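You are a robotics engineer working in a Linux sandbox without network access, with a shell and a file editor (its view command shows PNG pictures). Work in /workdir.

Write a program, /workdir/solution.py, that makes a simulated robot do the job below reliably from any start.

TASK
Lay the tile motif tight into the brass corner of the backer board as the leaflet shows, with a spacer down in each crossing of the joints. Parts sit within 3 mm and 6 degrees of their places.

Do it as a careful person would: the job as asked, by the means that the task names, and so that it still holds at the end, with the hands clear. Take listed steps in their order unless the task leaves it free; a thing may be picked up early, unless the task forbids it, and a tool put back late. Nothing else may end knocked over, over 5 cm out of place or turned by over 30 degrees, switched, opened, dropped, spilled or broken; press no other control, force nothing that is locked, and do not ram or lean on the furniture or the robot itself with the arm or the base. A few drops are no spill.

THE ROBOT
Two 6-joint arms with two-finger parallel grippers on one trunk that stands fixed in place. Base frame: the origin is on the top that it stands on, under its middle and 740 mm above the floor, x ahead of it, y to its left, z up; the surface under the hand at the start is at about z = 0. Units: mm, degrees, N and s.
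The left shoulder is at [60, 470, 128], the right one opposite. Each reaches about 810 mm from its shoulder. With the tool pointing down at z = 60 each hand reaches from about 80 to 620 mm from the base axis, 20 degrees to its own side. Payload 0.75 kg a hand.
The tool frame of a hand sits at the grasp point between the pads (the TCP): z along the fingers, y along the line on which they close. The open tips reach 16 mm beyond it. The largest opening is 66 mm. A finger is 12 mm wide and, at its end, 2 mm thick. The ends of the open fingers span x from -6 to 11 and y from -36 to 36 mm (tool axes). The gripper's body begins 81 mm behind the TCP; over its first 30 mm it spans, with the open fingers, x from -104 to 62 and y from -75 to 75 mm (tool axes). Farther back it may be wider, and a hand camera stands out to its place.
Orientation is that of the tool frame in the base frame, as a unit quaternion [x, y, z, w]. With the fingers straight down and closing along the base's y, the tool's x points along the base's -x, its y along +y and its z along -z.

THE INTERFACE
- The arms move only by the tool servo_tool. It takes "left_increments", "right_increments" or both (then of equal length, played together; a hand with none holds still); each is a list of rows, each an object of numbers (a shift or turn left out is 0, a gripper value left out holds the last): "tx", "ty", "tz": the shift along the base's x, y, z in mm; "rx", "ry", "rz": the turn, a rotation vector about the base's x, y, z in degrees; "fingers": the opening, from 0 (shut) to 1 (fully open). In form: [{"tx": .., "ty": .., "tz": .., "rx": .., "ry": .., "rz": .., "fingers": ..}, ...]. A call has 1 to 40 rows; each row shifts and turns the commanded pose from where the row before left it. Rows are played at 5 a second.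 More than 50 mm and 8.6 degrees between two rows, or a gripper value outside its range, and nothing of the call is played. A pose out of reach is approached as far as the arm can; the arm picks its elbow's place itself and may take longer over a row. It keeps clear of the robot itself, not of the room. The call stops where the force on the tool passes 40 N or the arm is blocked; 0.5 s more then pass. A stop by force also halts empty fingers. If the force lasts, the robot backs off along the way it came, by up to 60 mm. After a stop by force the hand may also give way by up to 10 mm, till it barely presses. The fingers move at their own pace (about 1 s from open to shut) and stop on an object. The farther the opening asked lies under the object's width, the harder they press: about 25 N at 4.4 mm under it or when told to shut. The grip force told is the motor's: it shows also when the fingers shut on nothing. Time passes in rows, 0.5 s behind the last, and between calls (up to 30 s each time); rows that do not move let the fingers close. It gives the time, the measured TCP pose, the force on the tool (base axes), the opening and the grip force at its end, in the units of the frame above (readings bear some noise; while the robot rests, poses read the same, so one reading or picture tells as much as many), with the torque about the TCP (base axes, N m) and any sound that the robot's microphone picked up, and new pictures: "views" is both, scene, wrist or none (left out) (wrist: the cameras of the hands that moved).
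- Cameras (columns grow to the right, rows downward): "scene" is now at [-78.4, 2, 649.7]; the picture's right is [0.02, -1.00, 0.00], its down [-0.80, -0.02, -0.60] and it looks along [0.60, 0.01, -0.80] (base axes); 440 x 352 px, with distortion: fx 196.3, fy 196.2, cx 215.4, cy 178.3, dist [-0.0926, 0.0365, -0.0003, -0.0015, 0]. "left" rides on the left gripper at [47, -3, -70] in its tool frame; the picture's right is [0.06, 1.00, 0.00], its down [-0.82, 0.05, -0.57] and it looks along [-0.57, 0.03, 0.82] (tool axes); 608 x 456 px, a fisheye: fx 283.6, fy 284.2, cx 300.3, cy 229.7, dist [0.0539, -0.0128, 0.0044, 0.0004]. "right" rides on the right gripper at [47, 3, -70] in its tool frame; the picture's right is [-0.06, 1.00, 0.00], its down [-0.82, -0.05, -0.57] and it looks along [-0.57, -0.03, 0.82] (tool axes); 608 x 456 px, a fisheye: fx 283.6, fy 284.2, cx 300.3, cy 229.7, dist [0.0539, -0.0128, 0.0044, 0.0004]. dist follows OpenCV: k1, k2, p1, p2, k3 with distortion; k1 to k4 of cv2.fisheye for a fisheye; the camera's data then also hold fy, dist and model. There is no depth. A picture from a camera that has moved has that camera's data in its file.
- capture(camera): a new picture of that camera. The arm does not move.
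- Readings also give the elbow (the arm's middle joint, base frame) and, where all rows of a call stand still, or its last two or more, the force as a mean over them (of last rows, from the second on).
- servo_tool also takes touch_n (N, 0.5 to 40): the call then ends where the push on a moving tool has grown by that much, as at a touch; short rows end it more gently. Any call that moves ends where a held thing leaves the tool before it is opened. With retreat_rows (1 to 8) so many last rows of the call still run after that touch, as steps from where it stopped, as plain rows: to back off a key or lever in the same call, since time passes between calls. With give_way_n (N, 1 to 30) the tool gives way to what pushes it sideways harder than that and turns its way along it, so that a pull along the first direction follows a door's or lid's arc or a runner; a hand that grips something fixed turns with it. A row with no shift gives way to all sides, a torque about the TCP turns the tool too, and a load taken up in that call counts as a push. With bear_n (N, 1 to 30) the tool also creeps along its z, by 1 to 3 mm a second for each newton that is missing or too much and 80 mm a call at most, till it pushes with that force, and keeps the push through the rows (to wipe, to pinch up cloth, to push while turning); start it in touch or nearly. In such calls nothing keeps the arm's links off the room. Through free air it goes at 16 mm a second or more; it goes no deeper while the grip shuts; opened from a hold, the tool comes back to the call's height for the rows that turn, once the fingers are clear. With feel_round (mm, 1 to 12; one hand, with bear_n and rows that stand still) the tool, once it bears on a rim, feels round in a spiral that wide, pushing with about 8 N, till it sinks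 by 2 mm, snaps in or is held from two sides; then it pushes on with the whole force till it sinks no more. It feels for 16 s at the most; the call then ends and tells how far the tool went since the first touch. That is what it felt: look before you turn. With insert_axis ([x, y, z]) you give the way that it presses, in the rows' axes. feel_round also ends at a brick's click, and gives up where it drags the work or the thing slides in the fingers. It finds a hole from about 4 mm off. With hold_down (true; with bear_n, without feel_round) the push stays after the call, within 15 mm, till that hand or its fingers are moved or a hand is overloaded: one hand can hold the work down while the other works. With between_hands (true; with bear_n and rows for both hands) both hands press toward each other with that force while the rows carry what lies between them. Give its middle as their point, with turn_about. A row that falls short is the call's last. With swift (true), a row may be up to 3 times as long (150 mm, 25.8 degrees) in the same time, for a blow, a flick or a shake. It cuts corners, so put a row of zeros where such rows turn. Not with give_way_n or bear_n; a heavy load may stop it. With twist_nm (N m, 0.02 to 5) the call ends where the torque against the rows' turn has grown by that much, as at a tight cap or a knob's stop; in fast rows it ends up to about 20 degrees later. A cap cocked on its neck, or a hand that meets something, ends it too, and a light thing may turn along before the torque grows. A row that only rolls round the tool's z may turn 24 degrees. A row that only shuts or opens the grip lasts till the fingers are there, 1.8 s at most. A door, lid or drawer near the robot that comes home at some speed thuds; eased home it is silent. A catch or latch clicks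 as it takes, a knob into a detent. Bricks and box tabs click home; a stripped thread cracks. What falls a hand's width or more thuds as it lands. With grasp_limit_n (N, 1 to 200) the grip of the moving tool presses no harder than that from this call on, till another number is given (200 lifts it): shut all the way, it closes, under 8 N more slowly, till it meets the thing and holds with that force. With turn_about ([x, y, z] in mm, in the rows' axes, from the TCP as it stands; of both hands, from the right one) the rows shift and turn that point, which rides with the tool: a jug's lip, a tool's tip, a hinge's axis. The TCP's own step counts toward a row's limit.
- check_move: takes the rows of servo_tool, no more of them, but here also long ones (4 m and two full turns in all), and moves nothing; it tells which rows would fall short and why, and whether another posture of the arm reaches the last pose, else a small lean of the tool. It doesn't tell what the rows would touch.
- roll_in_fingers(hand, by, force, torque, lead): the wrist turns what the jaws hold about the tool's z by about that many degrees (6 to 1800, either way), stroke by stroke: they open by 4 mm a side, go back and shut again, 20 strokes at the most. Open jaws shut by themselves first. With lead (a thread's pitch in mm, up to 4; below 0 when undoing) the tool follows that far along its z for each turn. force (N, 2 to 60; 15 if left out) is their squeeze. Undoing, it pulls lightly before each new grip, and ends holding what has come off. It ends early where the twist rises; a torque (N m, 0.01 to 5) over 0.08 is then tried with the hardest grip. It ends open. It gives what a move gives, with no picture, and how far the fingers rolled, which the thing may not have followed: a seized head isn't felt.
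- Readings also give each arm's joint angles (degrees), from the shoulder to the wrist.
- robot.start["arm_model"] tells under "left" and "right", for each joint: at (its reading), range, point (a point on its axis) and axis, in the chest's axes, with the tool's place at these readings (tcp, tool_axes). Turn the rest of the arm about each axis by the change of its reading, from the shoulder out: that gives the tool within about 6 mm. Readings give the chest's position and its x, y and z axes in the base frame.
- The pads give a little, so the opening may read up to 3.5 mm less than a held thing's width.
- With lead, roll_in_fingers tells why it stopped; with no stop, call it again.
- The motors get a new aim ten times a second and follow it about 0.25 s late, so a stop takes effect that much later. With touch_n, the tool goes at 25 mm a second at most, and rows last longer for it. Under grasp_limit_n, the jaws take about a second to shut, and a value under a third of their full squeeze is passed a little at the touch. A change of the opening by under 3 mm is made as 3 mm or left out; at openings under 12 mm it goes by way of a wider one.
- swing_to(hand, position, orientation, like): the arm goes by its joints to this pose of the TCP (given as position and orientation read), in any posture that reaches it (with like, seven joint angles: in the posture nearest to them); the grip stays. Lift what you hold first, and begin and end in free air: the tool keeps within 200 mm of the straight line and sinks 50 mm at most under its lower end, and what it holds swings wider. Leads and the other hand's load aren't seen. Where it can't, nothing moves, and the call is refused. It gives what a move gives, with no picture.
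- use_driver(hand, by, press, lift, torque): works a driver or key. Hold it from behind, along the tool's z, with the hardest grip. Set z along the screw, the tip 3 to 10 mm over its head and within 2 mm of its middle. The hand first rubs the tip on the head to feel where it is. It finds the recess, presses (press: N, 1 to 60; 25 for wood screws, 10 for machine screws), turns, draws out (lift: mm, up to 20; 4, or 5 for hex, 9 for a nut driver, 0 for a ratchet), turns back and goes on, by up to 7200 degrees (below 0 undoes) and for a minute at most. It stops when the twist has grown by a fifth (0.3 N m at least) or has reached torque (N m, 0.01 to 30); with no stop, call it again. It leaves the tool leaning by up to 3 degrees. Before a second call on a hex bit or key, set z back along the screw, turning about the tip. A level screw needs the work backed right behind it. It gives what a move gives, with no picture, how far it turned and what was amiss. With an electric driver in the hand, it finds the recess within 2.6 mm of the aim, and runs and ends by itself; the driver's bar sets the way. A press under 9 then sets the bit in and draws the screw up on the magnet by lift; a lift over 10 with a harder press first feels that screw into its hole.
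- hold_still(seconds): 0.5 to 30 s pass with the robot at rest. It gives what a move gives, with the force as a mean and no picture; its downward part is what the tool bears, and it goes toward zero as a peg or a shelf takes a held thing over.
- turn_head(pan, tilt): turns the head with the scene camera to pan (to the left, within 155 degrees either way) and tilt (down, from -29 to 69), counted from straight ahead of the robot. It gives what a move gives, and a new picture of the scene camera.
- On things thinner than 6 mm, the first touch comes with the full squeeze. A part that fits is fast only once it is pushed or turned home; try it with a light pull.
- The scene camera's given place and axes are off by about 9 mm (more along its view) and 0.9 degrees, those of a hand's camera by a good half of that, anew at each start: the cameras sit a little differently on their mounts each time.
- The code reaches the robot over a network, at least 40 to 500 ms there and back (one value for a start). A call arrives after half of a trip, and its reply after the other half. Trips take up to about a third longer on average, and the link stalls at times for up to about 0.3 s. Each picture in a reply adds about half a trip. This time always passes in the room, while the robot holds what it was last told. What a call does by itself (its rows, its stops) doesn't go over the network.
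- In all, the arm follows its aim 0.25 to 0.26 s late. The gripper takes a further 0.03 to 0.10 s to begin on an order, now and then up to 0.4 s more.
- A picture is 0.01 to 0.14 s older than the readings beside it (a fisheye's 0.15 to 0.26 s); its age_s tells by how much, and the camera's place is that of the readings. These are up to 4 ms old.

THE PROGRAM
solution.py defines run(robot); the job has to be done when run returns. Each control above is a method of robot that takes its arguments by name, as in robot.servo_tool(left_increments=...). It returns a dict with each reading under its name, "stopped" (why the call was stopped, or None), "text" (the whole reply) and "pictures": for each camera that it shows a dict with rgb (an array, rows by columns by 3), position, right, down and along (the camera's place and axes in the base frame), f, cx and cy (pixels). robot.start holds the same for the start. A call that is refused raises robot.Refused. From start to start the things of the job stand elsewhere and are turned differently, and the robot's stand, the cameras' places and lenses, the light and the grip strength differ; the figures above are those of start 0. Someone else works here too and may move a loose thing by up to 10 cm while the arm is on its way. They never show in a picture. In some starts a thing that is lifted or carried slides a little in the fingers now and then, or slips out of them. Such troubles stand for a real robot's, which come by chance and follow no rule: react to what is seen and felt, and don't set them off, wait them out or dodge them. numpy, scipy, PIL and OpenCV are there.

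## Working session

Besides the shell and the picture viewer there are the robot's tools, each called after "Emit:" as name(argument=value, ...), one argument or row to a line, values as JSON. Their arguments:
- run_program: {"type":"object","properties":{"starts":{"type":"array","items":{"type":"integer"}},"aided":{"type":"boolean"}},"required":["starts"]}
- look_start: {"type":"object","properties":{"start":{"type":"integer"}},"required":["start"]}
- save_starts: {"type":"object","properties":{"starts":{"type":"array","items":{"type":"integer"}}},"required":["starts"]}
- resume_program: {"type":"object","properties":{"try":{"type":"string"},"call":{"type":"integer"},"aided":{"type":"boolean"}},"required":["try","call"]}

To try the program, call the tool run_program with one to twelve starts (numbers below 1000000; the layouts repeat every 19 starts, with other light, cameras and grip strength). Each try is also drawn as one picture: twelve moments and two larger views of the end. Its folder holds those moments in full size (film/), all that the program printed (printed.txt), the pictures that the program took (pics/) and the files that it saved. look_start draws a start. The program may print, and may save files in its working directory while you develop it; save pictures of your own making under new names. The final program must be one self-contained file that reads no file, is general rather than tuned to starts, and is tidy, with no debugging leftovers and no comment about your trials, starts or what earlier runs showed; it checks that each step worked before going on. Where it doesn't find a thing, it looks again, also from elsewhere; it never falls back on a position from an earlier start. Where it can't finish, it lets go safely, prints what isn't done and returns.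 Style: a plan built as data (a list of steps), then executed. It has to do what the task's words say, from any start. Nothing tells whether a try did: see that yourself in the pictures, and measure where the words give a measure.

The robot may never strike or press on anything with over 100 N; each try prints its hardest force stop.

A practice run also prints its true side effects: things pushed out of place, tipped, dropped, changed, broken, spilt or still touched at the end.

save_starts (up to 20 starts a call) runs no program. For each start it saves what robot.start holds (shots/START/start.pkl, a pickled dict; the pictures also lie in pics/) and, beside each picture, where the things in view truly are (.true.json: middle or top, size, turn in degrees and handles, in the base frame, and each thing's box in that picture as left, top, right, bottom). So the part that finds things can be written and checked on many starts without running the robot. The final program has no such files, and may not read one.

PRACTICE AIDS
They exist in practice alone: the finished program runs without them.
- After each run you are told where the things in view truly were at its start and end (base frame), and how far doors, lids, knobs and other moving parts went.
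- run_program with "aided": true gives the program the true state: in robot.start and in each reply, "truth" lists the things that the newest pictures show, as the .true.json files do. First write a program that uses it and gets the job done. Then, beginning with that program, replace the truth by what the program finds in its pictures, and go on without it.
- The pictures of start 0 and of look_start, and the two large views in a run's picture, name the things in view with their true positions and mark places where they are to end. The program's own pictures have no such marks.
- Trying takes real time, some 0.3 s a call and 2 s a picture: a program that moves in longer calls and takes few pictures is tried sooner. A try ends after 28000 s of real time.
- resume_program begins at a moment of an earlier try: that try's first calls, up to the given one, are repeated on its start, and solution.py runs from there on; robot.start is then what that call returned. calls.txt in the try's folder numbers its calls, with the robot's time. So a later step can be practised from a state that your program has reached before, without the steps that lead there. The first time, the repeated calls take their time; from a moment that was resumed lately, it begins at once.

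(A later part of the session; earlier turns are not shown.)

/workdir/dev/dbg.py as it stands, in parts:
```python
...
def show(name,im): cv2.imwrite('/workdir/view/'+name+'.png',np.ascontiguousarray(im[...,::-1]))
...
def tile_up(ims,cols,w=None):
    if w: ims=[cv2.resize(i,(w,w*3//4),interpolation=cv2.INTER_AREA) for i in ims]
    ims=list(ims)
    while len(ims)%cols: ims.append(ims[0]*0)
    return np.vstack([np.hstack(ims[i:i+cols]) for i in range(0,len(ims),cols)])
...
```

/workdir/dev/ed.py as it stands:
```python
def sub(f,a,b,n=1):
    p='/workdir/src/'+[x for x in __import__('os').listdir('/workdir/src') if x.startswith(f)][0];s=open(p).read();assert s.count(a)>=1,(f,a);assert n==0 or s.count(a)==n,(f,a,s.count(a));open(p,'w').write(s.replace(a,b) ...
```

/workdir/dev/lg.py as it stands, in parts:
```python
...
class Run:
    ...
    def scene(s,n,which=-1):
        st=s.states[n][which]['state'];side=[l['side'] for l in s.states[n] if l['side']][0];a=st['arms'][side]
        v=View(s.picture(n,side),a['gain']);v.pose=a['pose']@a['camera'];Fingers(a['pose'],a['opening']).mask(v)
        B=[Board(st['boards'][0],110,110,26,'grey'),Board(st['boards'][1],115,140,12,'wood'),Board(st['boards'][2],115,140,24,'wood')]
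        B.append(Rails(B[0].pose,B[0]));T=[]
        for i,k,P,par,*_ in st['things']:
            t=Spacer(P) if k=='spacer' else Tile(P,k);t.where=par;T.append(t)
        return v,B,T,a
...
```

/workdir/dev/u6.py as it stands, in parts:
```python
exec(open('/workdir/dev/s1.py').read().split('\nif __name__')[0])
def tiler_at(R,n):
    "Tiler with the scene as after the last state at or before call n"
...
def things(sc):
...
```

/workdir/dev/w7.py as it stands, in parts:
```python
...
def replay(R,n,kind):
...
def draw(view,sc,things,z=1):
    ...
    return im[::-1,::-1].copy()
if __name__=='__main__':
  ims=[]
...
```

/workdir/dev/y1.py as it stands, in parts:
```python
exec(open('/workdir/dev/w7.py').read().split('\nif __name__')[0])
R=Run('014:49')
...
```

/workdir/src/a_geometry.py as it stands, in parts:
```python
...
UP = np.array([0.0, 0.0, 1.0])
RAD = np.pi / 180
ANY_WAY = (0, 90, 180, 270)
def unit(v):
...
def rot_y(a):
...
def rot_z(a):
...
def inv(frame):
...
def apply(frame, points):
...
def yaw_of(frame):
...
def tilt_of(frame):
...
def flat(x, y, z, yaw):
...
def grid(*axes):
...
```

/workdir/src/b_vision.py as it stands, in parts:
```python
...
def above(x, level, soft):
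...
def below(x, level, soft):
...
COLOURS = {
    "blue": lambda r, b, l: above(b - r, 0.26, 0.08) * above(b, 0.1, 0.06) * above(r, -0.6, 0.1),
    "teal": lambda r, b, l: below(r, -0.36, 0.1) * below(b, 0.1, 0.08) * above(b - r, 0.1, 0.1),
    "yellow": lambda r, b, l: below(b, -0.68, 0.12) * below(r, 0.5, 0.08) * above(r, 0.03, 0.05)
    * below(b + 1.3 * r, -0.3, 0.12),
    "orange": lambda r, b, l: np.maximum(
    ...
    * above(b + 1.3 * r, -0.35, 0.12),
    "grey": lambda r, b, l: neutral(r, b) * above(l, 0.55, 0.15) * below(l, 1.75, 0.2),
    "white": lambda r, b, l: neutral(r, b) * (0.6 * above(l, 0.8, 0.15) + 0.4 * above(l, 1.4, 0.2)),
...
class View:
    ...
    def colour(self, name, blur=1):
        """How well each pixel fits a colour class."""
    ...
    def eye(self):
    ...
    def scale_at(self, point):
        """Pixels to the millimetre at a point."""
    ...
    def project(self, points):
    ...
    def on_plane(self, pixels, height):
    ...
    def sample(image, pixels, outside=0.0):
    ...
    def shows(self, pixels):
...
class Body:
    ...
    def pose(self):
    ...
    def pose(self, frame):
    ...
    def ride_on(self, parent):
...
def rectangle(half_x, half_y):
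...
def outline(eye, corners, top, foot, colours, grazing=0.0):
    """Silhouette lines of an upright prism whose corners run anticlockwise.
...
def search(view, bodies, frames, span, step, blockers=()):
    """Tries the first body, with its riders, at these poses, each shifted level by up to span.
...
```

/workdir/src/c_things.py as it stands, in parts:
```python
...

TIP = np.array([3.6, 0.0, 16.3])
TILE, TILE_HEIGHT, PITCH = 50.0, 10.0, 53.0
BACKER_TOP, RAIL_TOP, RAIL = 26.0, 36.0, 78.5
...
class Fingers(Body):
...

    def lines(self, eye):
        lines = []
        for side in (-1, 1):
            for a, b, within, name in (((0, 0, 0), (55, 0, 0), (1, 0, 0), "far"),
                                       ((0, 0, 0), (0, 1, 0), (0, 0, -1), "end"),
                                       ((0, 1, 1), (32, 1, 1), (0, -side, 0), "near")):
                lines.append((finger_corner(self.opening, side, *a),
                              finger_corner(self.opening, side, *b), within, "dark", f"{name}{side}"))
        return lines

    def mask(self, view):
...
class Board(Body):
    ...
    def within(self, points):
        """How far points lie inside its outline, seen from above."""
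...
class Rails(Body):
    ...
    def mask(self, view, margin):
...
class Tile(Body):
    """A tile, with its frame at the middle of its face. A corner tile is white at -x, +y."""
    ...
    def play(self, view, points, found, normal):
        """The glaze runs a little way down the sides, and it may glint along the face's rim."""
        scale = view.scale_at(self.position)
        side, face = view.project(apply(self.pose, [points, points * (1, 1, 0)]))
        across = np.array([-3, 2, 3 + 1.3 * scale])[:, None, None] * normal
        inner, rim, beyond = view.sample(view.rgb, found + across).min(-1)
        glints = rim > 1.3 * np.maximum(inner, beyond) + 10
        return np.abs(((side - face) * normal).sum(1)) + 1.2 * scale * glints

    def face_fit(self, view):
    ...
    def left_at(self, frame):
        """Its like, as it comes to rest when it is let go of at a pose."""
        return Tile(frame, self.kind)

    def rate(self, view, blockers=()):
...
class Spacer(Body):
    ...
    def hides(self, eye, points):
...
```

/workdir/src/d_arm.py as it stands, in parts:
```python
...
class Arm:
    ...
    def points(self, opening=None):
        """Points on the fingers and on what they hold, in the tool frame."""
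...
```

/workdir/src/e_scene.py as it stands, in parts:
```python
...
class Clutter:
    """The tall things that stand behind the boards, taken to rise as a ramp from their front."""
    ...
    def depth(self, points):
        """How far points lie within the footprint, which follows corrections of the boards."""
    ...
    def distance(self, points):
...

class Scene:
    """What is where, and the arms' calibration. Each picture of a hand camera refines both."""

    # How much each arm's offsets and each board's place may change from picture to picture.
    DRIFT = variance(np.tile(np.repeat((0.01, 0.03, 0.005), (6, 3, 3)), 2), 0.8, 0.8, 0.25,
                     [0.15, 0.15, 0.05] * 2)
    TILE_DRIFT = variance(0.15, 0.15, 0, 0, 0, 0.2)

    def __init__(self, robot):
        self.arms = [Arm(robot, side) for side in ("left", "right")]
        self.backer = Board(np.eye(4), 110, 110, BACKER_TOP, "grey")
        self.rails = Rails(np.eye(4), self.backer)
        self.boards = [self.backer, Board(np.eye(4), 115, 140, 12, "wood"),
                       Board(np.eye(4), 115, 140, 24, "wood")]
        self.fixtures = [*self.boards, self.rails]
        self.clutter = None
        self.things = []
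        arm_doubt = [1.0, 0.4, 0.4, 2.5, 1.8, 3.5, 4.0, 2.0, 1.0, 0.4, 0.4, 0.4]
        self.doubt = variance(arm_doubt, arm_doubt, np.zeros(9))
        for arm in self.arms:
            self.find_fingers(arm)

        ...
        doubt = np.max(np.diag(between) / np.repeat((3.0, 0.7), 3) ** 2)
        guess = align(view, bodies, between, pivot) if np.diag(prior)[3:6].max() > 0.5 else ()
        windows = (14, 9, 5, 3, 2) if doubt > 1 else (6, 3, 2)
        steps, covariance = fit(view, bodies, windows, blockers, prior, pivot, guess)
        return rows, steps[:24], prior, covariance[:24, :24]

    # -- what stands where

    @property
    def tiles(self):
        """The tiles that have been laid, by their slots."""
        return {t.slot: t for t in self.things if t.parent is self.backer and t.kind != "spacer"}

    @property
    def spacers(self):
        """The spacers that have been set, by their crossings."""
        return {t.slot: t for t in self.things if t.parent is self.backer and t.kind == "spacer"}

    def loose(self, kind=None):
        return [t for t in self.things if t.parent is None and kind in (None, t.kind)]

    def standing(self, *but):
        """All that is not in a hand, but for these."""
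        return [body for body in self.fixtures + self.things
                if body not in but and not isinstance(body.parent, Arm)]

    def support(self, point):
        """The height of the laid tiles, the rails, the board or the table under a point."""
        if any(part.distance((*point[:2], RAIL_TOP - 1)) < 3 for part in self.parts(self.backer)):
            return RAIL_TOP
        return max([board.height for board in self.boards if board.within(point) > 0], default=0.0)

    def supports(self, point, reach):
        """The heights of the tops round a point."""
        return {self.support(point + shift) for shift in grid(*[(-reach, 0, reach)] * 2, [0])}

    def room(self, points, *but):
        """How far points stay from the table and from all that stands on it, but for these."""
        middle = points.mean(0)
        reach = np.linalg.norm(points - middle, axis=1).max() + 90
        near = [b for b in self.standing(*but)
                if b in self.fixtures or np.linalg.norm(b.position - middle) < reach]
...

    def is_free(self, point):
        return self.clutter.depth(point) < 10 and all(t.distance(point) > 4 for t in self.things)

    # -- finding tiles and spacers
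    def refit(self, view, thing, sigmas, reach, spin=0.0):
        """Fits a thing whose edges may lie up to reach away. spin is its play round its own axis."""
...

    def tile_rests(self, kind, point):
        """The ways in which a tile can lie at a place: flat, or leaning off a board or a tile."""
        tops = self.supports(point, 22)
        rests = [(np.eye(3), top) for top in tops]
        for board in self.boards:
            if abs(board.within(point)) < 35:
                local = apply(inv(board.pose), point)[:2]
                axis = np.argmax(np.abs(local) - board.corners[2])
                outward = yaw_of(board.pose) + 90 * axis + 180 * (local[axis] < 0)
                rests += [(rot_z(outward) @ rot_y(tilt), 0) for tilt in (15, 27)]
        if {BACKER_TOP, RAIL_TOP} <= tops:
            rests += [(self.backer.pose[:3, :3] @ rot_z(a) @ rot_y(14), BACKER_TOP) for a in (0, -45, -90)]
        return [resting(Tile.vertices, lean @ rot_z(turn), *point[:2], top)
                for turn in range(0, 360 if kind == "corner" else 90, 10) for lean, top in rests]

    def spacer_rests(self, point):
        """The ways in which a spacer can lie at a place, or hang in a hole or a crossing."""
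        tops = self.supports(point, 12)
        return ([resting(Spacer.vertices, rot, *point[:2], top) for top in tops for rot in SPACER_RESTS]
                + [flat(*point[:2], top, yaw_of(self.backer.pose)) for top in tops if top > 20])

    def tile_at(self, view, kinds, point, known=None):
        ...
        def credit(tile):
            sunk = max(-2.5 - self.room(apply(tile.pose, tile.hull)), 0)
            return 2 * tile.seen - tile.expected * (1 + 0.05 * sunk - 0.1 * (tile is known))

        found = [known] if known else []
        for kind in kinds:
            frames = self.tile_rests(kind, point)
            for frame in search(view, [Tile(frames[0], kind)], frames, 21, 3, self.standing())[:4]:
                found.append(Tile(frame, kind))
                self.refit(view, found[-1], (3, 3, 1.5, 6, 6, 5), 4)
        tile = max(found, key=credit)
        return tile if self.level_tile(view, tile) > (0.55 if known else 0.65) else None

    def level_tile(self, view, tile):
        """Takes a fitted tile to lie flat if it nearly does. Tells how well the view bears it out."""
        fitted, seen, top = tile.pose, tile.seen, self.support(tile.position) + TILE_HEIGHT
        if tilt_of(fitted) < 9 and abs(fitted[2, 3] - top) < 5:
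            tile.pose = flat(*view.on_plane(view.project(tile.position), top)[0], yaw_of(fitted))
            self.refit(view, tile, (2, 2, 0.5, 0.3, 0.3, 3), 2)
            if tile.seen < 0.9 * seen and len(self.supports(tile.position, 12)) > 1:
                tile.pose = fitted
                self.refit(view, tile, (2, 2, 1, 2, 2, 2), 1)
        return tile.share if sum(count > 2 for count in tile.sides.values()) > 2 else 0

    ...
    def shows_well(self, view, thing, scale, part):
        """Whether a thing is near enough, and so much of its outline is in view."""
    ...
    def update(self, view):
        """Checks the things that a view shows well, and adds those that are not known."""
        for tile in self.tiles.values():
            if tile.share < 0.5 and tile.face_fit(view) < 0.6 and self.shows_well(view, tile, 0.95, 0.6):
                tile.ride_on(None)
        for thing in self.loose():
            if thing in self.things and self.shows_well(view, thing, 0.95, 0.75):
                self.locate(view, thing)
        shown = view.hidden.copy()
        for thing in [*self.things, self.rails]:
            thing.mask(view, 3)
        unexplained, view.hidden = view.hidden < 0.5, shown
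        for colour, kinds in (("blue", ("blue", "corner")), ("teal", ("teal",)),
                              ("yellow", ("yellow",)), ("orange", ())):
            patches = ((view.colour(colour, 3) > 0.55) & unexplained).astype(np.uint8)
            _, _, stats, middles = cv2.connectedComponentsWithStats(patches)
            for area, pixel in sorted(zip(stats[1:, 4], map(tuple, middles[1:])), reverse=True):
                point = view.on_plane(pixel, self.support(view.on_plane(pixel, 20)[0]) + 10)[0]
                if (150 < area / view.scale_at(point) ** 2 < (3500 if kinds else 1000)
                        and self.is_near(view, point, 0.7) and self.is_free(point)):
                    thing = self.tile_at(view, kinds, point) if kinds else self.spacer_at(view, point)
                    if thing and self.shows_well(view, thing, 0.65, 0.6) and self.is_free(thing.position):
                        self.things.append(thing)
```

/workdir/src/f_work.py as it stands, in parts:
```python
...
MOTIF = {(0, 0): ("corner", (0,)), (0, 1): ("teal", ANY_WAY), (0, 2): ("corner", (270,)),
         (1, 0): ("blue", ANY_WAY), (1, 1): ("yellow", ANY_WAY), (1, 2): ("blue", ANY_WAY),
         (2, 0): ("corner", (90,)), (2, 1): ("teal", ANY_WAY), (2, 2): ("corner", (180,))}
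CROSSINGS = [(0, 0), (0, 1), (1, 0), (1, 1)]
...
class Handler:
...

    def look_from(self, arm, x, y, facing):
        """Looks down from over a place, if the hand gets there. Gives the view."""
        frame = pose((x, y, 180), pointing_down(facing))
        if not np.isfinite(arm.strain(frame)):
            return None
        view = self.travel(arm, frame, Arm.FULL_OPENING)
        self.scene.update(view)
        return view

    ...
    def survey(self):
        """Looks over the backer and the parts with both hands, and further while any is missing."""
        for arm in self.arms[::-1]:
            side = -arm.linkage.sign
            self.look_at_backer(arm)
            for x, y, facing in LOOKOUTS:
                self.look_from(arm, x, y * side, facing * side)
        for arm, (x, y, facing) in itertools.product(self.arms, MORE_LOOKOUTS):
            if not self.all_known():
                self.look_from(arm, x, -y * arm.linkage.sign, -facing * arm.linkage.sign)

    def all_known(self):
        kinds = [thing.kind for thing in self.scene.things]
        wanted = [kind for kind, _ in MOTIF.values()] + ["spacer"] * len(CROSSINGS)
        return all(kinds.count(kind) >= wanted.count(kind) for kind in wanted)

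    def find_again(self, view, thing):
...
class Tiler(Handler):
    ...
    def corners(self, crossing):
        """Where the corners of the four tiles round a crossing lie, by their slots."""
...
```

```bash
cd /workdir; cat > dev/y2.py <<'E'
exec(open('/workdir/dev/u6.py').read().split('\nif __name__')[0])
def lab(rgb):
    c=np.log(rgb+8);return np.c_[c[:,0]-c[:,1],c[:,2]-c[:,1],rgb[:,1]/130]
for d in sorted(glob.glob('/workdir/runs/01[34]_start*')):
    R=Run(d.split('/')[-1]);S=[];W=[];Tb=[]
    ns=[n for n in sorted(R.states) if R.states[n][0]['what']=='look' and 12<n<200][::4]
    for n in ns:
        try: v,B,T,a=R.scene(n)
        except Exception as e: continue
        for t in T:
            if t.kind=='spacer' or t.where!='loose' or v.scale_at(t.position)<1.4: continue
            for w in ANY_WAY:
                F=t.pose@flat(0,0,0,w);nrm=F[:3,0];P=apply(F,[(25,y,-6) for y in(-12,0,12)])
                if nrm@unit(v.eye-P[1])>0.5 and not any(o.hides(v.eye,P+nrm).any() for o in B+T if o is not t):
                    uv=v.project(P);S+=list(v.sample(v.rgb,uv)[v.shows(uv)])
        for b in B[1:3]:
            P=apply(b.pose,grid((-100,0,100),(-120,0,120),[b.height]));uv=v.project(P);ok=v.shows(uv)&~np.any([o.hides(v.eye,P+UP) for o in T+B if o is not b],axis=0)
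            W+=list(v.sample(v.rgb,uv)[ok])
    s,w=lab(np.array(S)),lab(np.array(W))
    q=lambda x:' '.join('%5.2f'%y for y in np.percentile(x,(15,50,85)))
    print(d[-10:],len(s),'side r',q(s[:,0]),'b',q(s[:,1]),'l',q(s[:,2]),'| wood r',q(w[:,0]),'b',q(w[:,1]),'l',q(w[:,2]))
E
python3 dev/y2.py
```

```text
13_start19 15 side r  0.24  0.26  0.27 b -0.35 -0.34 -0.32 l  0.36  0.39  0.55 | wood r  0.13  0.15  0.17 b -0.31 -0.28 -0.26 l  1.09  1.18  1.28
13_start20 5 side r  0.24  0.26  0.30 b -0.37 -0.35 -0.28 l  0.51  0.53  0.73 | wood r  0.15  0.17  0.18 b -0.33 -0.31 -0.27 l  1.03  1.14  1.29
13_start23 9 side r  0.18  0.23  0.24 b -0.33 -0.29 -0.27 l  0.60  0.66  1.04 | wood r  0.14  0.15  0.18 b -0.33 -0.30 -0.26 l  0.95  1.11  1.32
13_start24 12 side r  0.21  0.24  0.26 b -0.36 -0.34 -0.32 l  0.43  0.59  0.69 | wood r  0.14  0.16  0.18 b -0.33 -0.30 -0.27 l  1.01  1.19  1.41
13_start25 18 side r  0.23  0.24  0.25 b -0.33 -0.31 -0.30 l  0.45  0.52  0.80 | wood r  0.12  0.15  0.16 b -0.31 -0.29 -0.27 l  1.07  1.16  1.29
13_start26 16 side r  0.22  0.26  0.28 b -0.35 -0.34 -0.31 l  0.47  0.56  0.81 | wood r  0.07  0.15  0.17 b -0.32 -0.30 -0.26 l  1.02  1.21  1.34
13_start27 16 side r  0.18  0.25  0.26 b -0.34 -0.32 -0.31 l  0.53  0.57  0.84 | wood r  0.12  0.14  0.16 b -0.32 -0.29 -0.25 l  0.98  1.12  1.28
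13_start28 4 side r  0.21  0.21  0.25 b -0.31 -0.26 -0.25 l  0.76  1.11  1.15 | wood r  0.13  0.15  0.17 b -0.33 -0.30 -0.25 l  1.04  1.21  1.44
13_start29 2 side r  0.21  0.22  0.22 b -0.29 -0.28 -0.28 l  1.00  1.00  1.00 | wood r  0.14  0.15  0.17 b -0.33 -0.30 -0.26 l  1.01  1.23  1.40
13_start30 6 side r  0.16  0.18  0.20 b -0.33 -0.31 -0.30 l  0.58  0.73  0.85 | wood r  0.15  0.16  0.18 b -0.32 -0.30 -0.27 l  1.02  1.13  1.36
13_start36 12 side r  0.21  0.25  0.26 b -0.33 -0.30 -0.29 l  0.53  0.59  0.72 | wood r  0.14  0.16  0.17 b -0.33 -0.31 -0.27 l  0.99  1.12  1.24
13_start37 10 side r  0.21  0.23  0.26 b -0.34 -0.31 -0.31 l  0.41  0.55  0.74 | wood r  0.12  0.14  0.16 b -0.32 -0.29 -0.26 l  1.01  1.13  1.23
14_start40 10 side r  0.22  0.25  0.27 b -0.34 -0.33 -0.27 l  0.39  0.47  1.18 | wood r  0.14  0.16  0.17 b -0.33 -0.30 -0.27 l  0.97  1.14  1.30
14_start41 3 side r  0.24  0.25  0.26 b -0.32 -0.32 -0.31 l  0.69  0.74  0.76 | wood r  0.14  0.16  0.17 b -0.33 -0.31 -0.27 l  1.08  1.22  1.42
14_start42 6 side r  0.22  0.24  0.26 b -0.33 -0.32 -0.31 l  0.35  0.59  0.85 | wood r -0.00  0.13  0.16 b -0.33 -0.29 -0.25 l  0.99  1.19  1.36
14_start47 6 side r  0.23  0.23  0.24 b -0.31 -0.30 -0.29 l  0.47  0.73  0.82 | wood r  0.14  0.16  0.18 b -0.33 -0.30 -0.25 l  0.94  1.21  1.44
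14_start49 9 side r  0.20  0.23  0.28 b -0.33 -0.28 -0.26 l  0.35  0.45  0.98 | wood r  0.14  0.16  0.17 b -0.32 -0.30 -0.28 l  1.00  1.10  1.20
14_start50 11 side r  0.18  0.20  0.24 b -0.32 -0.28 -0.26 l  0.47  0.57  0.95 | wood r  0.15  0.16  0.18 b -0.32 -0.30 -0.27 l  1.00  1.14  1.33
14_start51 17 side r  0.21  0.26  0.28 b -0.33 -0.30 -0.28 l  0.47  0.65  1.11 | wood r  0.13  0.15  0.17 b -0.31 -0.28 -0.26 l  1.10  1.26  1.59
14_start52 19 side r  0.19  0.21  0.22 b -0.31 -0.28 -0.26 l  0.48  0.60  0.82 | wood r  0.14  0.15  0.17 b -0.32 -0.29 -0.26 l  0.99  1.16  1.44
14_start53 14 side r  0.19  0.26  0.27 b -0.36 -0.32 -0.30 l  0.42  0.51  0.61 | wood r  0.14  0.15  0.17 b -0.33 -0.29 -0.26 l  1.05  1.16  1.29
14_start54 7 side r  0.22  0.24  0.28 b -0.31 -0.26 -0.25 l  0.49  0.86  1.17 | wood r  0.15  0.16  0.18 b -0.33 -0.31 -0.28 l  1.02  1.17  1.37
14_start55 10 side r  0.23  0.25  0.26 b -0.31 -0.29 -0.25 l  0.51  0.54  0.65 | wood r  0.15  0.17  0.18 b -0.34 -0.31 -0.28 l  1.00  1.11  1.30Traceback (most recent call last):
  File "/workdir/dev/y2.py", line 19, in <module>
    s,w=lab(np.array(S)),lab(np.array(W))
        ~~~^^^^^^^^^^^^^
  File "/workdir/dev/y2.py", line 3, in lab
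    c=np.log(rgb+8);return np.c_[c[:,0]-c[:,1],c[:,2]-c[:,1],rgb[:,1]/130]
                                 ~^^^^^
IndexError: too many indices for array: array is 1-dimensional, but 2 were indexed
```

```bash
cd /workdir; cat > dev/y3.py <<'E'
exec(open('/workdir/dev/u6.py').read().split('\nif __name__')[0])
COLOURS["biscuit"]=lambda r,b,l: above(r+0.5*b,0.045,0.02)*below(r,0.34,0.04)*below(b,-0.17,0.04)*above(l,0.3,0.08)
def best(run,n0,n1,c,k):
    R=Run(run);out=[]
    for n in R.states:
        if not n0<=n<=n1 or R.states[n][0]['what']!='look': continue
        v,B,T,a=R.scene(n);s=v.scale_at(np.array(c));uv=v.project(np.array([c],float))
        if v.shows(uv)[0] and s>.85: out.append((-s,n,v))
    return [(n,v) for _,n,v in sorted(out,key=lambda x:x[:2])[:k*3:3]]
ims=[]
for n,v in best('009:7',68,140,(346,-143,20),2)+best('014:55',157,205,(321,-145,30),1):
    print(n)
    im=np.clip(v.rgb,0,255).astype('uint8');m=(v.colour('biscuit',3)*255).astype('uint8');ims+=[im[::-1,::-1],np.dstack([m]*3)[::-1,::-1]]
show('a',tile_up(ims,2))
E
python3 dev/y3.py
```

```text
116
108
181
```

View /workdir/view/a.png

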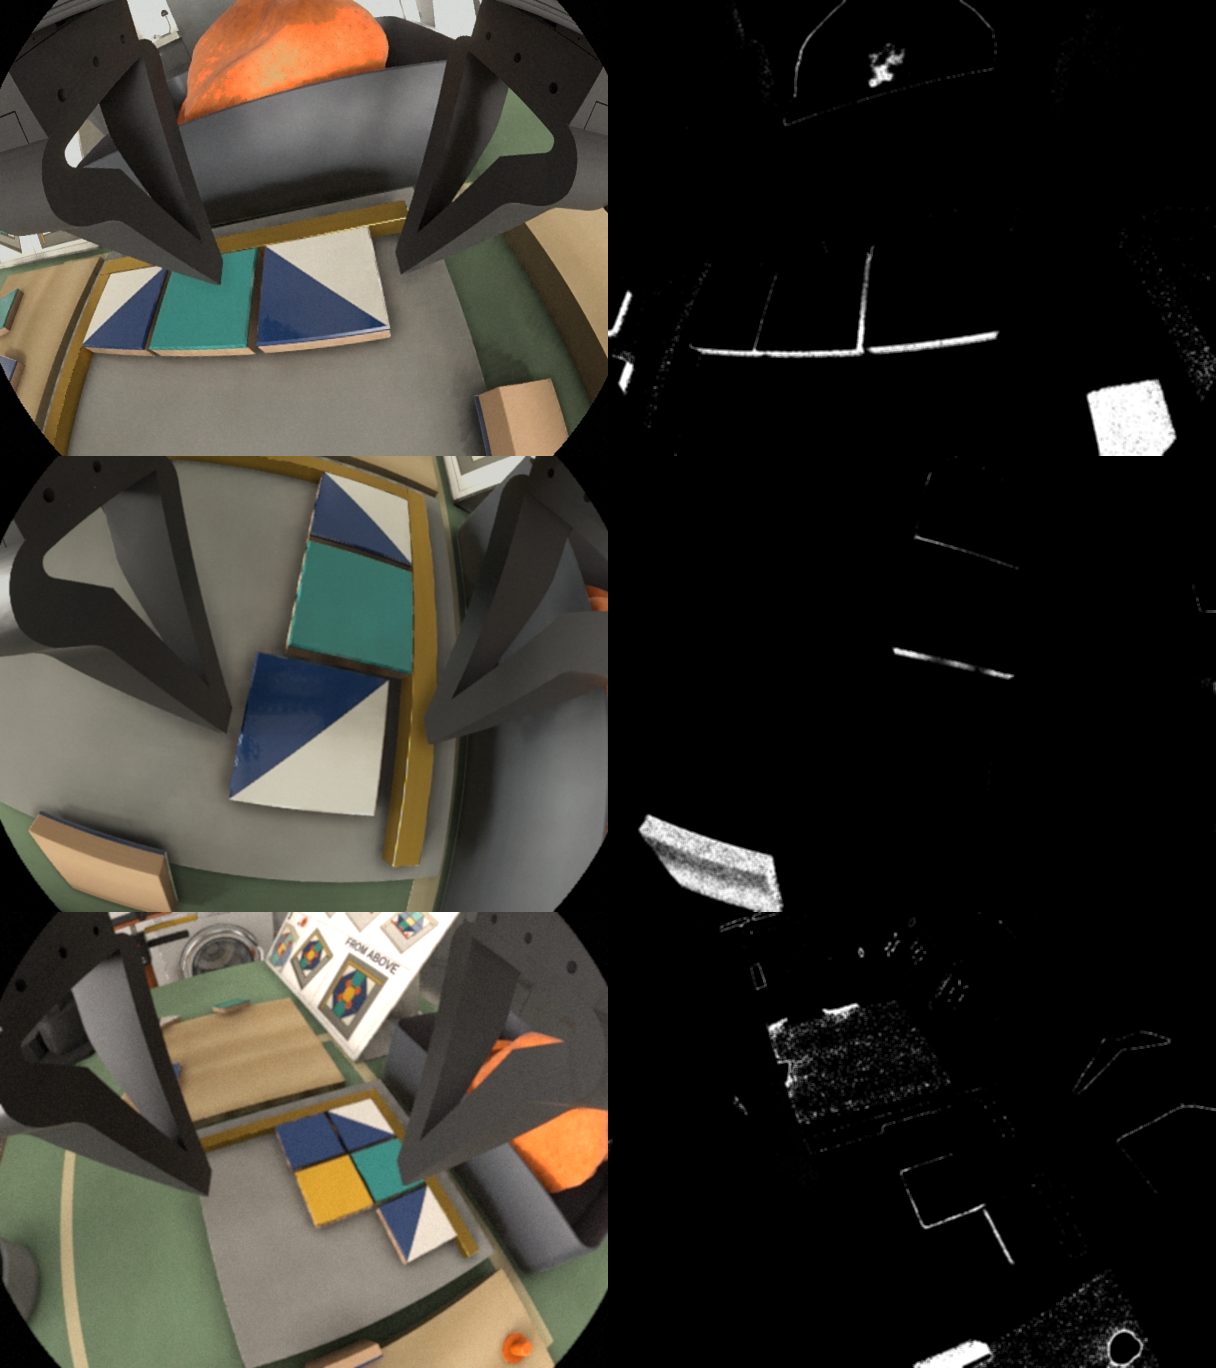

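```bash
cd /workdir; cat dev/ed.py; cat > /tmp/e1.py <<'E'
exec(open('/workdir/dev/ed.py').read())
sub('b','''    "grey": lambda r, b, l: neutral''','''    "clay": lambda r, b, l: above(r + 0.5 * b, 0.045, 0.02) * below(r, 0.34, 0.04) * below(b, -0.17, 0.04)
    * above(l, 0.3, 0.08),
    "grey": lambda r, b, l: neutral''')
sub('c','''    def lines(self, eye):
        colours = ["blue", "blue", "white", "white"] if self.kind == "corner" else self.kind
        lines = outline(eye, rectangle(25, 25), 0, -self.fringe / 2, colours)
        if self.kind == "corner":
            lines.append(((-22, -22, 0), (22, 22, 0), unit([1, -1, 0]), "blue", "split"))
        return lines
''','''    @property
    def steep(self):
        return tilt_of(self.pose) > 36

    def lines(self, eye):
        slope = unit(eye)[2]
        return self.glaze_lines(eye) * int(slope > 0.08) + self.clay_lines(eye) * int(slope < 0.2 or self.steep)

    def glaze_lines(self, eye):
        colours = ["blue", "blue", "white", "white"] if self.kind == "corner" else self.kind
        lines = outline(eye, rectangle(25, 25), 0, -self.fringe / 2, colours)
        if self.kind == "corner":
            lines.append(((-22, -22, 0), (22, 22, 0), unit([1, -1, 0]), "blue", "split"))
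        return lines

    def clay_lines(self, eye):
        """The outline of its bare sides and back."""
        bounds = np.array([(-25, -25, -TILE_HEIGHT), (25, 25, -self.fringe)])
        shown, lines = np.array([eye < bounds[0], (eye > bounds[1]) * (1, 1, 0)], bool), []
        for face, beside in itertools.product(np.ndindex(2, 3), repeat=2):
            if face[1] != beside[1] and shown[face] and not shown[beside]:
                ends = bounds.copy()
                ends[:, [face[1], beside[1]]] = bounds[face], bounds[beside]
                lines.append((*ends, np.eye(3)[beside[1]] * (1 - 2 * beside[0]), "clay", f"{face} {beside}"))
        return lines
''')
sub('c','''        return np.abs(((side - face) * normal).sum(1)) + 1.2 * scale * glints
''','''        play = np.abs(((side - face) * normal).sum(1)) + 1.2 * scale * glints
        return np.where(points[:, 2] > -self.fringe / 1.5, play, 0.3 * scale)
''')
sub('c','''        return Tile(frame, self.kind)
''','''        if tilt_of(frame) < 75:
            frame = flat(*frame[:2, 3], apply(frame, self.vertices)[:, 2].min() + TILE_HEIGHT, yaw_of(frame))
        return Tile(frame, self.kind)
''')
sub('c','''TIP = np.array([3.6, 0.0, 16.3])
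''','''PARTS = {"corner": 4, "teal": 2, "blue": 2, "yellow": 1, "spacer": 4}
TIP = np.array([3.6, 0.0, 16.3])
''')
sub('e','''        self.things = []
''','''        self.things = []
        self.upset = False
''')
sub('e','''    def is_free(self, point):
        return self.clutter.depth(point) < 10 and all(t.distance(point) > 4 for t in self.things)
''','''    def is_free(self, view, point):
        """Whether nothing is known to be at a point, and the view of it is not a view of the clutter."""
        return (self.clutter.distance(np.linspace(point, view.eye, 20)).min() > -30
                and all(thing.distance(point) > 4 for thing in self.things))

    def lacking(self):
        """The kinds of which too few parts are known."""
        kinds = [thing.kind for thing in self.things]
        return [kind for kind, count in PARTS.items() if kinds.count(kind) < count]
''')
sub('e','''    def tile_rests(self, kind, point):
        """The ways in which a tile can lie at a place: flat, or leaning off a board or a tile."""
        tops = self.supports(point, 22)
        rests = [(np.eye(3), top) for top in tops]
        for board in self.boards:
            if abs(board.within(point)) < 35:
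                local = apply(inv(board.pose), point)[:2]
                axis = np.argmax(np.abs(local) - board.corners[2])
                outward = yaw_of(board.pose) + 90 * axis + 180 * (local[axis] < 0)
                rests += [(rot_z(outward) @ rot_y(tilt), 0) for tilt in (15, 27)]
''','''    def brinks(self, point):
        """The ways, as yaws, in which the boards fall off near a point."""
        for board in self.boards:
            if abs(board.within(point)) < 35:
                local = apply(inv(board.pose), point)[:2]
                axis = np.argmax(np.abs(local) - board.corners[2])
                yield yaw_of(board.pose) + 90 * axis + 180 * (local[axis] < 0)

    def tile_rests(self, kind, point):
        """The ways in which a tile can lie at a place: flat, or leaning off a board or a tile."""
        tops = self.supports(point, 22)
        rests = [(np.eye(3), top) for top in tops]
        rests += [(rot_z(way) @ rot_y(tilt), 0) for way in self.brinks(point) for tilt in (15, 27)]
''')
sub('e','''    def spacer_rests(self, point):
''','''    def odd_rests(self, view, kind, point):
        """How a dropped tile can also lie on the line of sight to a point: on a loose thing, or steeply."""
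        def placed(rot, top):
            return pose(view.on_plane(view.project(point), top - (Tile.vertices @ rot[2]).min())[0], rot)

        tops, spins = self.supports(point, 22), ANY_WAY[:4 if kind == "corner" else 1]
        low = [(np.eye(3), top + TILE_HEIGHT) for top in tops]
        low += [(rot_z(way) @ rot_y(16), top) for top in tops for way in range(0, 360, 45)]
        steep = [(rot_z(way) @ rot_y(tilt), top) for top in tops for way in range(0, 360, 10) for tilt in (90, 180)]
        steep += [(rot_z(way + askew) @ rot_y(tilt), 0) for way in self.brinks(point) for askew in (-12, 0, 12)
                  for tilt in (45, 60, 75, -105, -120, -135, -150, -165)]
        return ([placed(rot @ rot_z(spin + turn), top) for rot, top in low for spin in spins for turn in range(0, 90, 10)],
                [placed(rot @ rot_z(spin), top) for rot, top in steep for spin in spins])

    def spacer_rests(self, point):
''')
sub('e','''            return 2 * tile.seen - tile.expected * (1 + 0.05 * sunk - 0.1 * (tile is known))

        found = [known] if known else []
        for kind in kinds:
            frames = self.tile_rests(kind, point)
            for frame in search(view, [Tile(frames[0], kind)], frames, 21, 3, self.standing())[:4]:
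                found.append(Tile(frame, kind))
                self.refit(view, found[-1], (3, 3, 1.5, 6, 6, 5), 4)
        tile = max(found, key=credit)
''','''            return 2 * tile.seen - tile.expected * (1 + 0.05 * sunk + 0.1 * (tile in odd) - 0.1 * (tile is known))

        def fitted(kind, frames, sigmas):
            for frame in search(view, [Tile(frames[0], kind)], frames, 21, 3, self.standing())[:4]:
                tile = Tile(frame, kind)
                self.refit(view, tile, sigmas, 4)
                yield tile

        usual, odd = [known] if known else [], []
        for kind in kinds:
            usual += fitted(kind, self.tile_rests(kind, point), (3, 3, 1.5, 6, 6, 5))
        if self.upset and max(usual, key=credit).share < 0.85:
            for kind in set(kinds) & set(self.lacking()):
                for frames in self.odd_rests(view, kind, point):
                    odd += fitted(kind, frames, (4, 4, 2.5, 7, 7, 6))
        tile = max(usual + odd, key=credit)
''')
sub('e','''        fitted, seen, top = tile.pose, tile.seen, self.support(tile.position) + TILE_HEIGHT
''','''        fitted, seen, top = tile.pose, tile.seen, self.support(tile.position) + TILE_HEIGHT
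        top += TILE_HEIGHT * (self.upset and fitted[2, 3] > top + 6)
''')
sub('e','''        for colour, kinds in (("blue", ("blue", "corner")), ("teal", ("teal",)),
                              ("yellow", ("yellow",)), ("orange", ())):
''','''        for colour, kinds in CLUES.items():
            if colour == "clay" and not (kinds := [kind for kind in kinds if self.upset and kind in self.lacking()]):
                continue
''')
sub('e','''and self.is_free(point)):''','''and self.is_free(view, point)):''')
sub('e','''                    if thing and self.shows_well(view, thing, 0.65, 0.6) and self.is_free(thing.position):
                        self.things.append(thing)''','''                    if (thing and self.shows_well(view, thing, 0.65, 0.4 if kinds and thing.steep else 0.6)
                            and self.is_free(view, thing.position)):
                        self.things.append(thing)''')
sub('e','''

class Scene:''','''# The tiles that a patch of each colour can belong to. Orange is a spacer.
CLUES = {"blue": ["blue", "corner"], "teal": ["teal"], "yellow": ["yellow"], "orange": [],
         "clay": ["corner", "teal", "blue", "yellow"]}


class Scene:''')
sub('f','''            if not self.all_known():
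                self.look_from(arm, x, -y * arm.linkage.sign, -facing * arm.linkage.sign)

    def all_known(self):
        kinds = [thing.kind for thing in self.scene.things]
        wanted = [kind for kind, _ in MOTIF.values()] + ["spacer"] * len(CROSSINGS)
        return all(kinds.count(kind) >= wanted.count(kind) for kind in wanted)
''','''            if self.scene.lacking():
                self.look_from(arm, x, -y * arm.linkage.sign, -facing * arm.linkage.sign)
''')
E
python3 /tmp/e1.py; sed -n 30,42p src/e_scene.py
cat > dev/y4.py <<'E'
# replay update() with odd rests on the looks after a drop
exec(open('/workdir/dev/w7.py').read().split('\nif __name__')[0])
import time
def scene_at(R,n):
    v,B,T,a=R.scene(n);sc=Scene.__new__(Scene);sc.boards=B[:3];sc.backer=B[0];sc.rails=B[3];sc.fixtures=B;sc.arms=[];sc.upset=True
    st=R.states[n][-1]['state'];c=Clutter.__new__(Clutter);c.depths,c.places=st['clutter'];c.boards=sc.boards;sc.clutter=c
    sc.things=[t for t in T if t.where in('loose','backer')]
    for i,t in enumerate(sc.things):
        if t.where=='backer': t.ride_on(sc.backer);t.slot=i;t.seen=t.expected=1
    for t in T:
        if t.where in('left','right'): t.mask(v,4)
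    return sc,v
if __name__=='__main__':
    run,n0,n1=sys.argv[1:4];c=np.array(eval(sys.argv[4]),float);R=Run(run);ims=[]
    for n in sorted(R.states):
        if not int(n0)<=n<=int(n1) or R.states[n][0]['what']!='look' or not any('look_from' in s for s in R.calls[n]['stack']): continue
        sc,v=scene_at(R,n);old=list(sc.things);t0=time.time();lack=sc.lacking();sc.update(v)
        uv=v.project(c[None]);print(n,'shows',v.shows(uv)[0],'s%.2f'%v.scale_at(c),'%.1fs'%(time.time()-t0),lack,[(t.kind,fmt(apply(t.pose,(0,0,-5)),0),'t%.0f'%tilt_of(t.pose),'az%.0f'%(np.arctan2(t.pose[1,2],t.pose[0,2])/RAD),t.seen,t.expected) for t in sc.things if t not in old],'lost',[(t.kind,fmt(t.position,0)) for t in old if t not in sc.things])
        if v.shows(uv)[0] and v.scale_at(c)>.7:
            im=draw(v,sc,[t for t in sc.things if t not in old],3)[::-1,::-1];h=150;im=cv2.copyMakeBorder(np.ascontiguousarray(im),h,h,h,h,0);x,y=(uv[0]*3).astype(int);im=im[y:y+2*h,x:x+2*h][::-1,::-1].copy();cv2.putText(im,str(n),(3,14),0,.5,(255,255,0),1);ims.append(im)
    show(sys.argv[5] if len(sys.argv)>5 else 'a',tile_up(ims[:12],4))
E
python3 dev/y4.py 014:55 157 230 '(321,-145,30)'
```

```text
def sub(f,a,b,n=1):
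    p='/workdir/src/'+[x for x in __import__('os').listdir('/workdir/src') if x.startswith(f)][0];s=open(p).read();assert s.count(a)>=1,(f,a);assert n==0 or s.count(a)==n,(f,a,s.count(a));open(p,'w').write(s.replace(a,b))

    def distance(self, points):
        depth = self.depth(points) + self.OVERHANG
        return np.maximum(-depth, points[..., 2] - 86 - 0.9 * np.maximum(depth, 0))


# How a held thing may have shifted along the tool's x and z, and tipped about its y.
SLIPS = [(0, 0, 0), (0, 0, 8), (0, 0, -8), (2.5, 0, 0), (-2.5, 0, 0), (0, 3, 0), (0, -2.5, 0), (0, 0, 17),
         (0, 0, -17), (6, 0, 0), (-6, 0, 0), (0, 3, 12), (0, 3, -12), (0, 0, 28), (0, 0, -28)]
# The tiles that a patch of each colour can belong to. Orange is a spacer.
CLUES = {"blue": ["blue", "corner"], "teal": ["teal"], "yellow": ["yellow"], "orange": [],
         "clay": ["corner", "teal", "blue", "yellow"]}

158 shows True s1.17 0.9s ['blue'] [('blue', '(320 -141 25)', 't96', 'az-93', 32, 34)] lost []
159 shows False s0.93 0.0s ['blue'] [] lost []
160 shows True s1.05 2.1s ['blue'] [('blue', '(321 -141 22)', 't91', 'az-91', 53, 70)] lost []
161 shows False s1.03 2.1s ['blue'] [] lost []
163 shows True s1.01 2.0s ['blue'] [('blue', '(320 -141 23)', 't100', 'az-94', 34, 34)] lost []
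164 shows False s0.56 0.1s ['blue'] [] lost []
165 shows False s0.58 0.1s ['blue'] [] lost []
166 shows False s0.57 0.1s ['blue'] [] lost []
167 shows False s0.50 0.1s ['blue'] [] lost []
168 shows False s0.48 0.1s ['blue'] [] lost []
169 shows False s0.52 0.1s ['blue'] [] lost []
170 shows False s0.67 0.1s ['blue'] [] lost []
171 shows False s0.72 1.6s ['blue'] [] lost []
172 shows True s0.53 0.1s ['blue'] [] lost []
173 shows True s0.87 2.0s ['blue'] [('blue', '(320 -145 24)', 't89', 'az-93', 22, 29)] lost []
175 shows False s0.84 2.5s ['blue'] [('blue', '(395 -546 5)', 't176', 'az-107', 34, 52)] lost []
176 shows False s0.83 2.0s ['blue'] [('blue', '(287 -566 5)', 't177', 'az-99', 24, 31)] lost []
177 shows False s0.88 0.0s ['blue'] [] lost []
178 shows True s1.13 2.1s ['blue'] [('blue', '(322 -141 22)', 't94', 'az89', 25, 31)] lost []
179 shows True s1.23 2.7s ['blue'] [('blue', '(314 -137 25)', 't80', 'az88', 32, 34)] lost []
180 shows True s0.95 4.0s ['blue'] [('blue', '(320 -145 25)', 't87', 'az-90', 46, 51)] lost []
181 shows True s1.27 1.3s ['blue'] [('blue', '(320 -144 25)', 't89', 'az-91', 27, 28)] lost []
182 shows True s1.18 1.2s ['blue'] [('blue', '(320 -141 25)', 't97', 'az-93', 32, 36)] lost []
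183 shows False s0.93 0.0s ['blue'] [] lost []
184 shows True s1.05 2.1s ['blue'] [('blue', '(321 -141 22)', 't91', 'az-90', 56, 70)] lost []
185 shows False s1.03 1.7s ['blue'] [] lost []
187 shows True s1.01 1.3s ['blue'] [('blue', '(320 -141 24)', 't101', 'az-93', 31, 34)] lost []
188 shows False s0.56 0.1s ['blue'] [] lost []
189 shows False s0.58 0.1s ['blue'] [] lost []
190 shows False s0.57 0.1s ['blue'] [] lost []
191 shows False s0.49 0.0s ['blue'] [] lost []
192 shows False s0.48 0.1s ['blue'] [] lost []
193 shows False s0.52 0.1s ['blue'] [] lost []
194 shows False s0.68 0.1s ['blue'] [] lost []
195 shows False s0.72 1.3s ['blue'] [] lost []
196 shows True s0.53 0.1s ['blue'] [] lost []
197 shows True s0.87 1.6s ['blue'] [('blue', '(320 -145 23)', 't89', 'az-97', 22, 27)] lost []
199 shows False s0.83 2.9s ['blue'] [] lost []
200 shows False s0.83 1.6s ['blue'] [('blue', '(287 -566 5)', 't177', 'az-108', 22, 31)] lost []
201 shows False s0.88 0.0s ['blue'] [] lost []
202 shows True s1.13 1.7s ['blue'] [('blue', '(320 -144 23)', 't90', 'az-92', 45, 67)] lost []
203 shows True s1.23 2.7s ['blue'] [] lost []
204 shows True s0.95 4.3s ['blue'] [('blue', '(320 -145 25)', 't87', 'az-92', 46, 51)] lost []
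205 shows True s1.26 1.8s ['blue'] [('blue', '(320 -144 25)', 't89', 'az-92', 27, 28)] lost []
206 shows True s1.18 1.4s ['blue'] [('blue', '(320 -139 25)', 't101', 'az-93', 30, 34)] lost []
207 shows False s0.93 0.0s ['blue'] [] lost []
208 shows True s1.05 2.8s ['blue'] [('blue', '(321 -141 22)', 't92', 'az-91', 50, 69)] lost []
209 shows False s1.03 1.3s ['blue'] [] lost []
211 shows True s1.00 2.0s ['blue'] [('blue', '(320 -141 24)', 't101', 'az-93', 34, 34)] lost []
212 shows False s0.56 0.1s ['blue'] [] lost []
213 shows False s0.58 0.1s ['blue'] [] lost []
214 shows False s0.57 0.1s ['blue'] [] lost []
215 shows False s0.49 0.1s ['blue'] [] lost []
216 shows False s0.48 0.1s ['blue'] [] lost []
217 shows False s0.52 0.1s ['blue'] [] lost []
218 shows False s0.67 0.1s ['blue'] [] lost []
219 shows False s0.73 1.4s ['blue'] [] lost []
220 shows True s0.53 0.1s ['blue'] [] lost []
221 shows True s0.87 1.7s ['blue'] [('blue', '(319 -144 24)', 't91', 'az-96', 19, 27)] lost []
223 shows False s0.84 2.4s ['blue'] [] lost []
224 shows False s0.82 1.6s ['blue'] [('blue', '(287 -568 5)', 't176', 'az-115', 22, 30)] lost []
225 shows False s0.88 0.0s ['blue'] [] lost []
226 shows True s1.13 1.8s ['blue'] [('blue', '(333 -135 26)', 't75', 'az87', 33, 42)] lost []
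227 shows True s1.23 2.4s ['blue'] [] lost []
228 shows True s0.95 4.0s ['blue'] [('blue', '(320 -145 25)', 't87', 'az-91', 47, 50)] lost []
229 shows True s1.26 2.4s ['blue'] [('blue', '(320 -144 25)', 't89', 'az-92', 30, 31)] lost []
230 shows True s1.18 1.3s ['blue'] [('blue', '(320 -144 27)', 't87', 'az-93', 42, 47)] lost []
```

View /workdir/view/a.png

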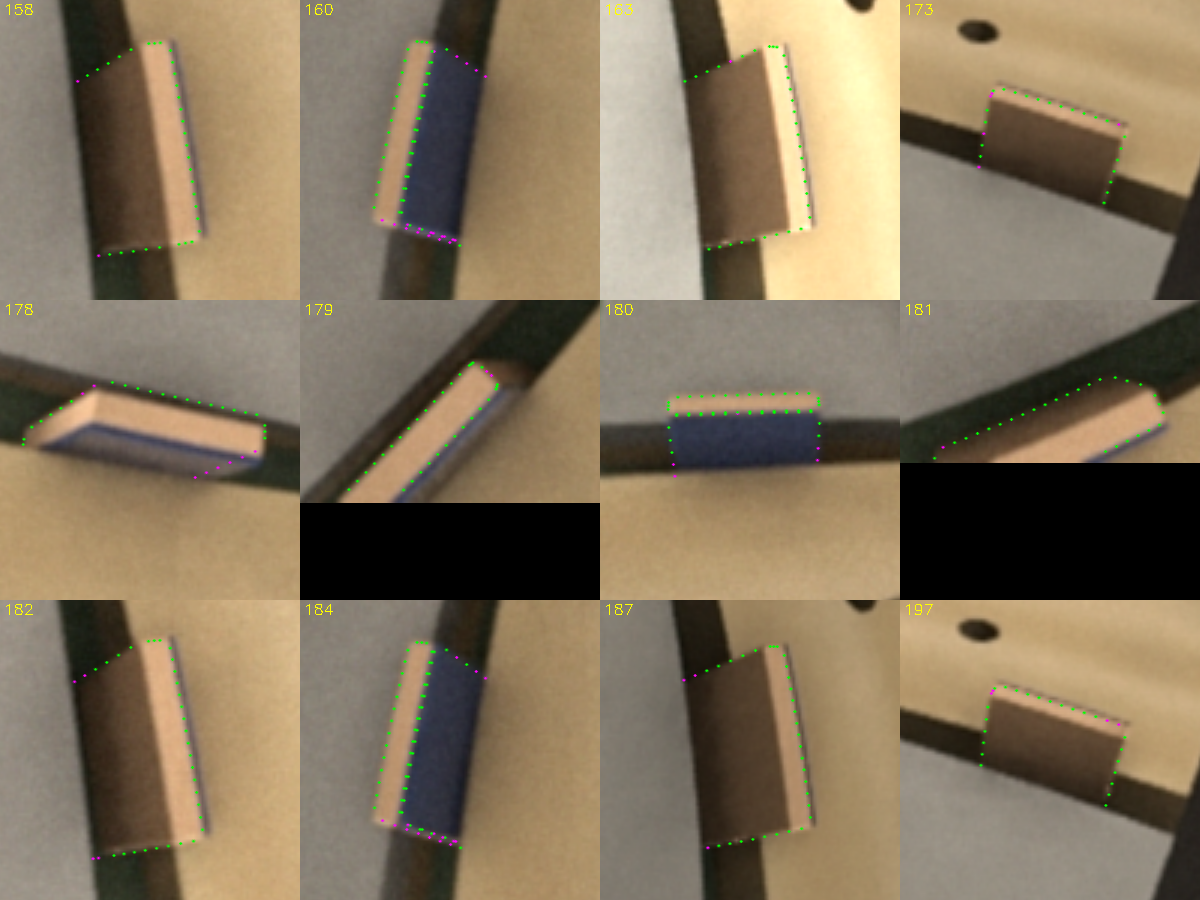

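```bash
cd /workdir; python3 dev/lg.py raw 014:55@175,176,179,178 >/dev/null; cp view/a.png view/keep.png; python3 dev/y4.py 014:55 157 184 '(321,-145,30)' a >/dev/null; echo ok
```

```text
ok
```

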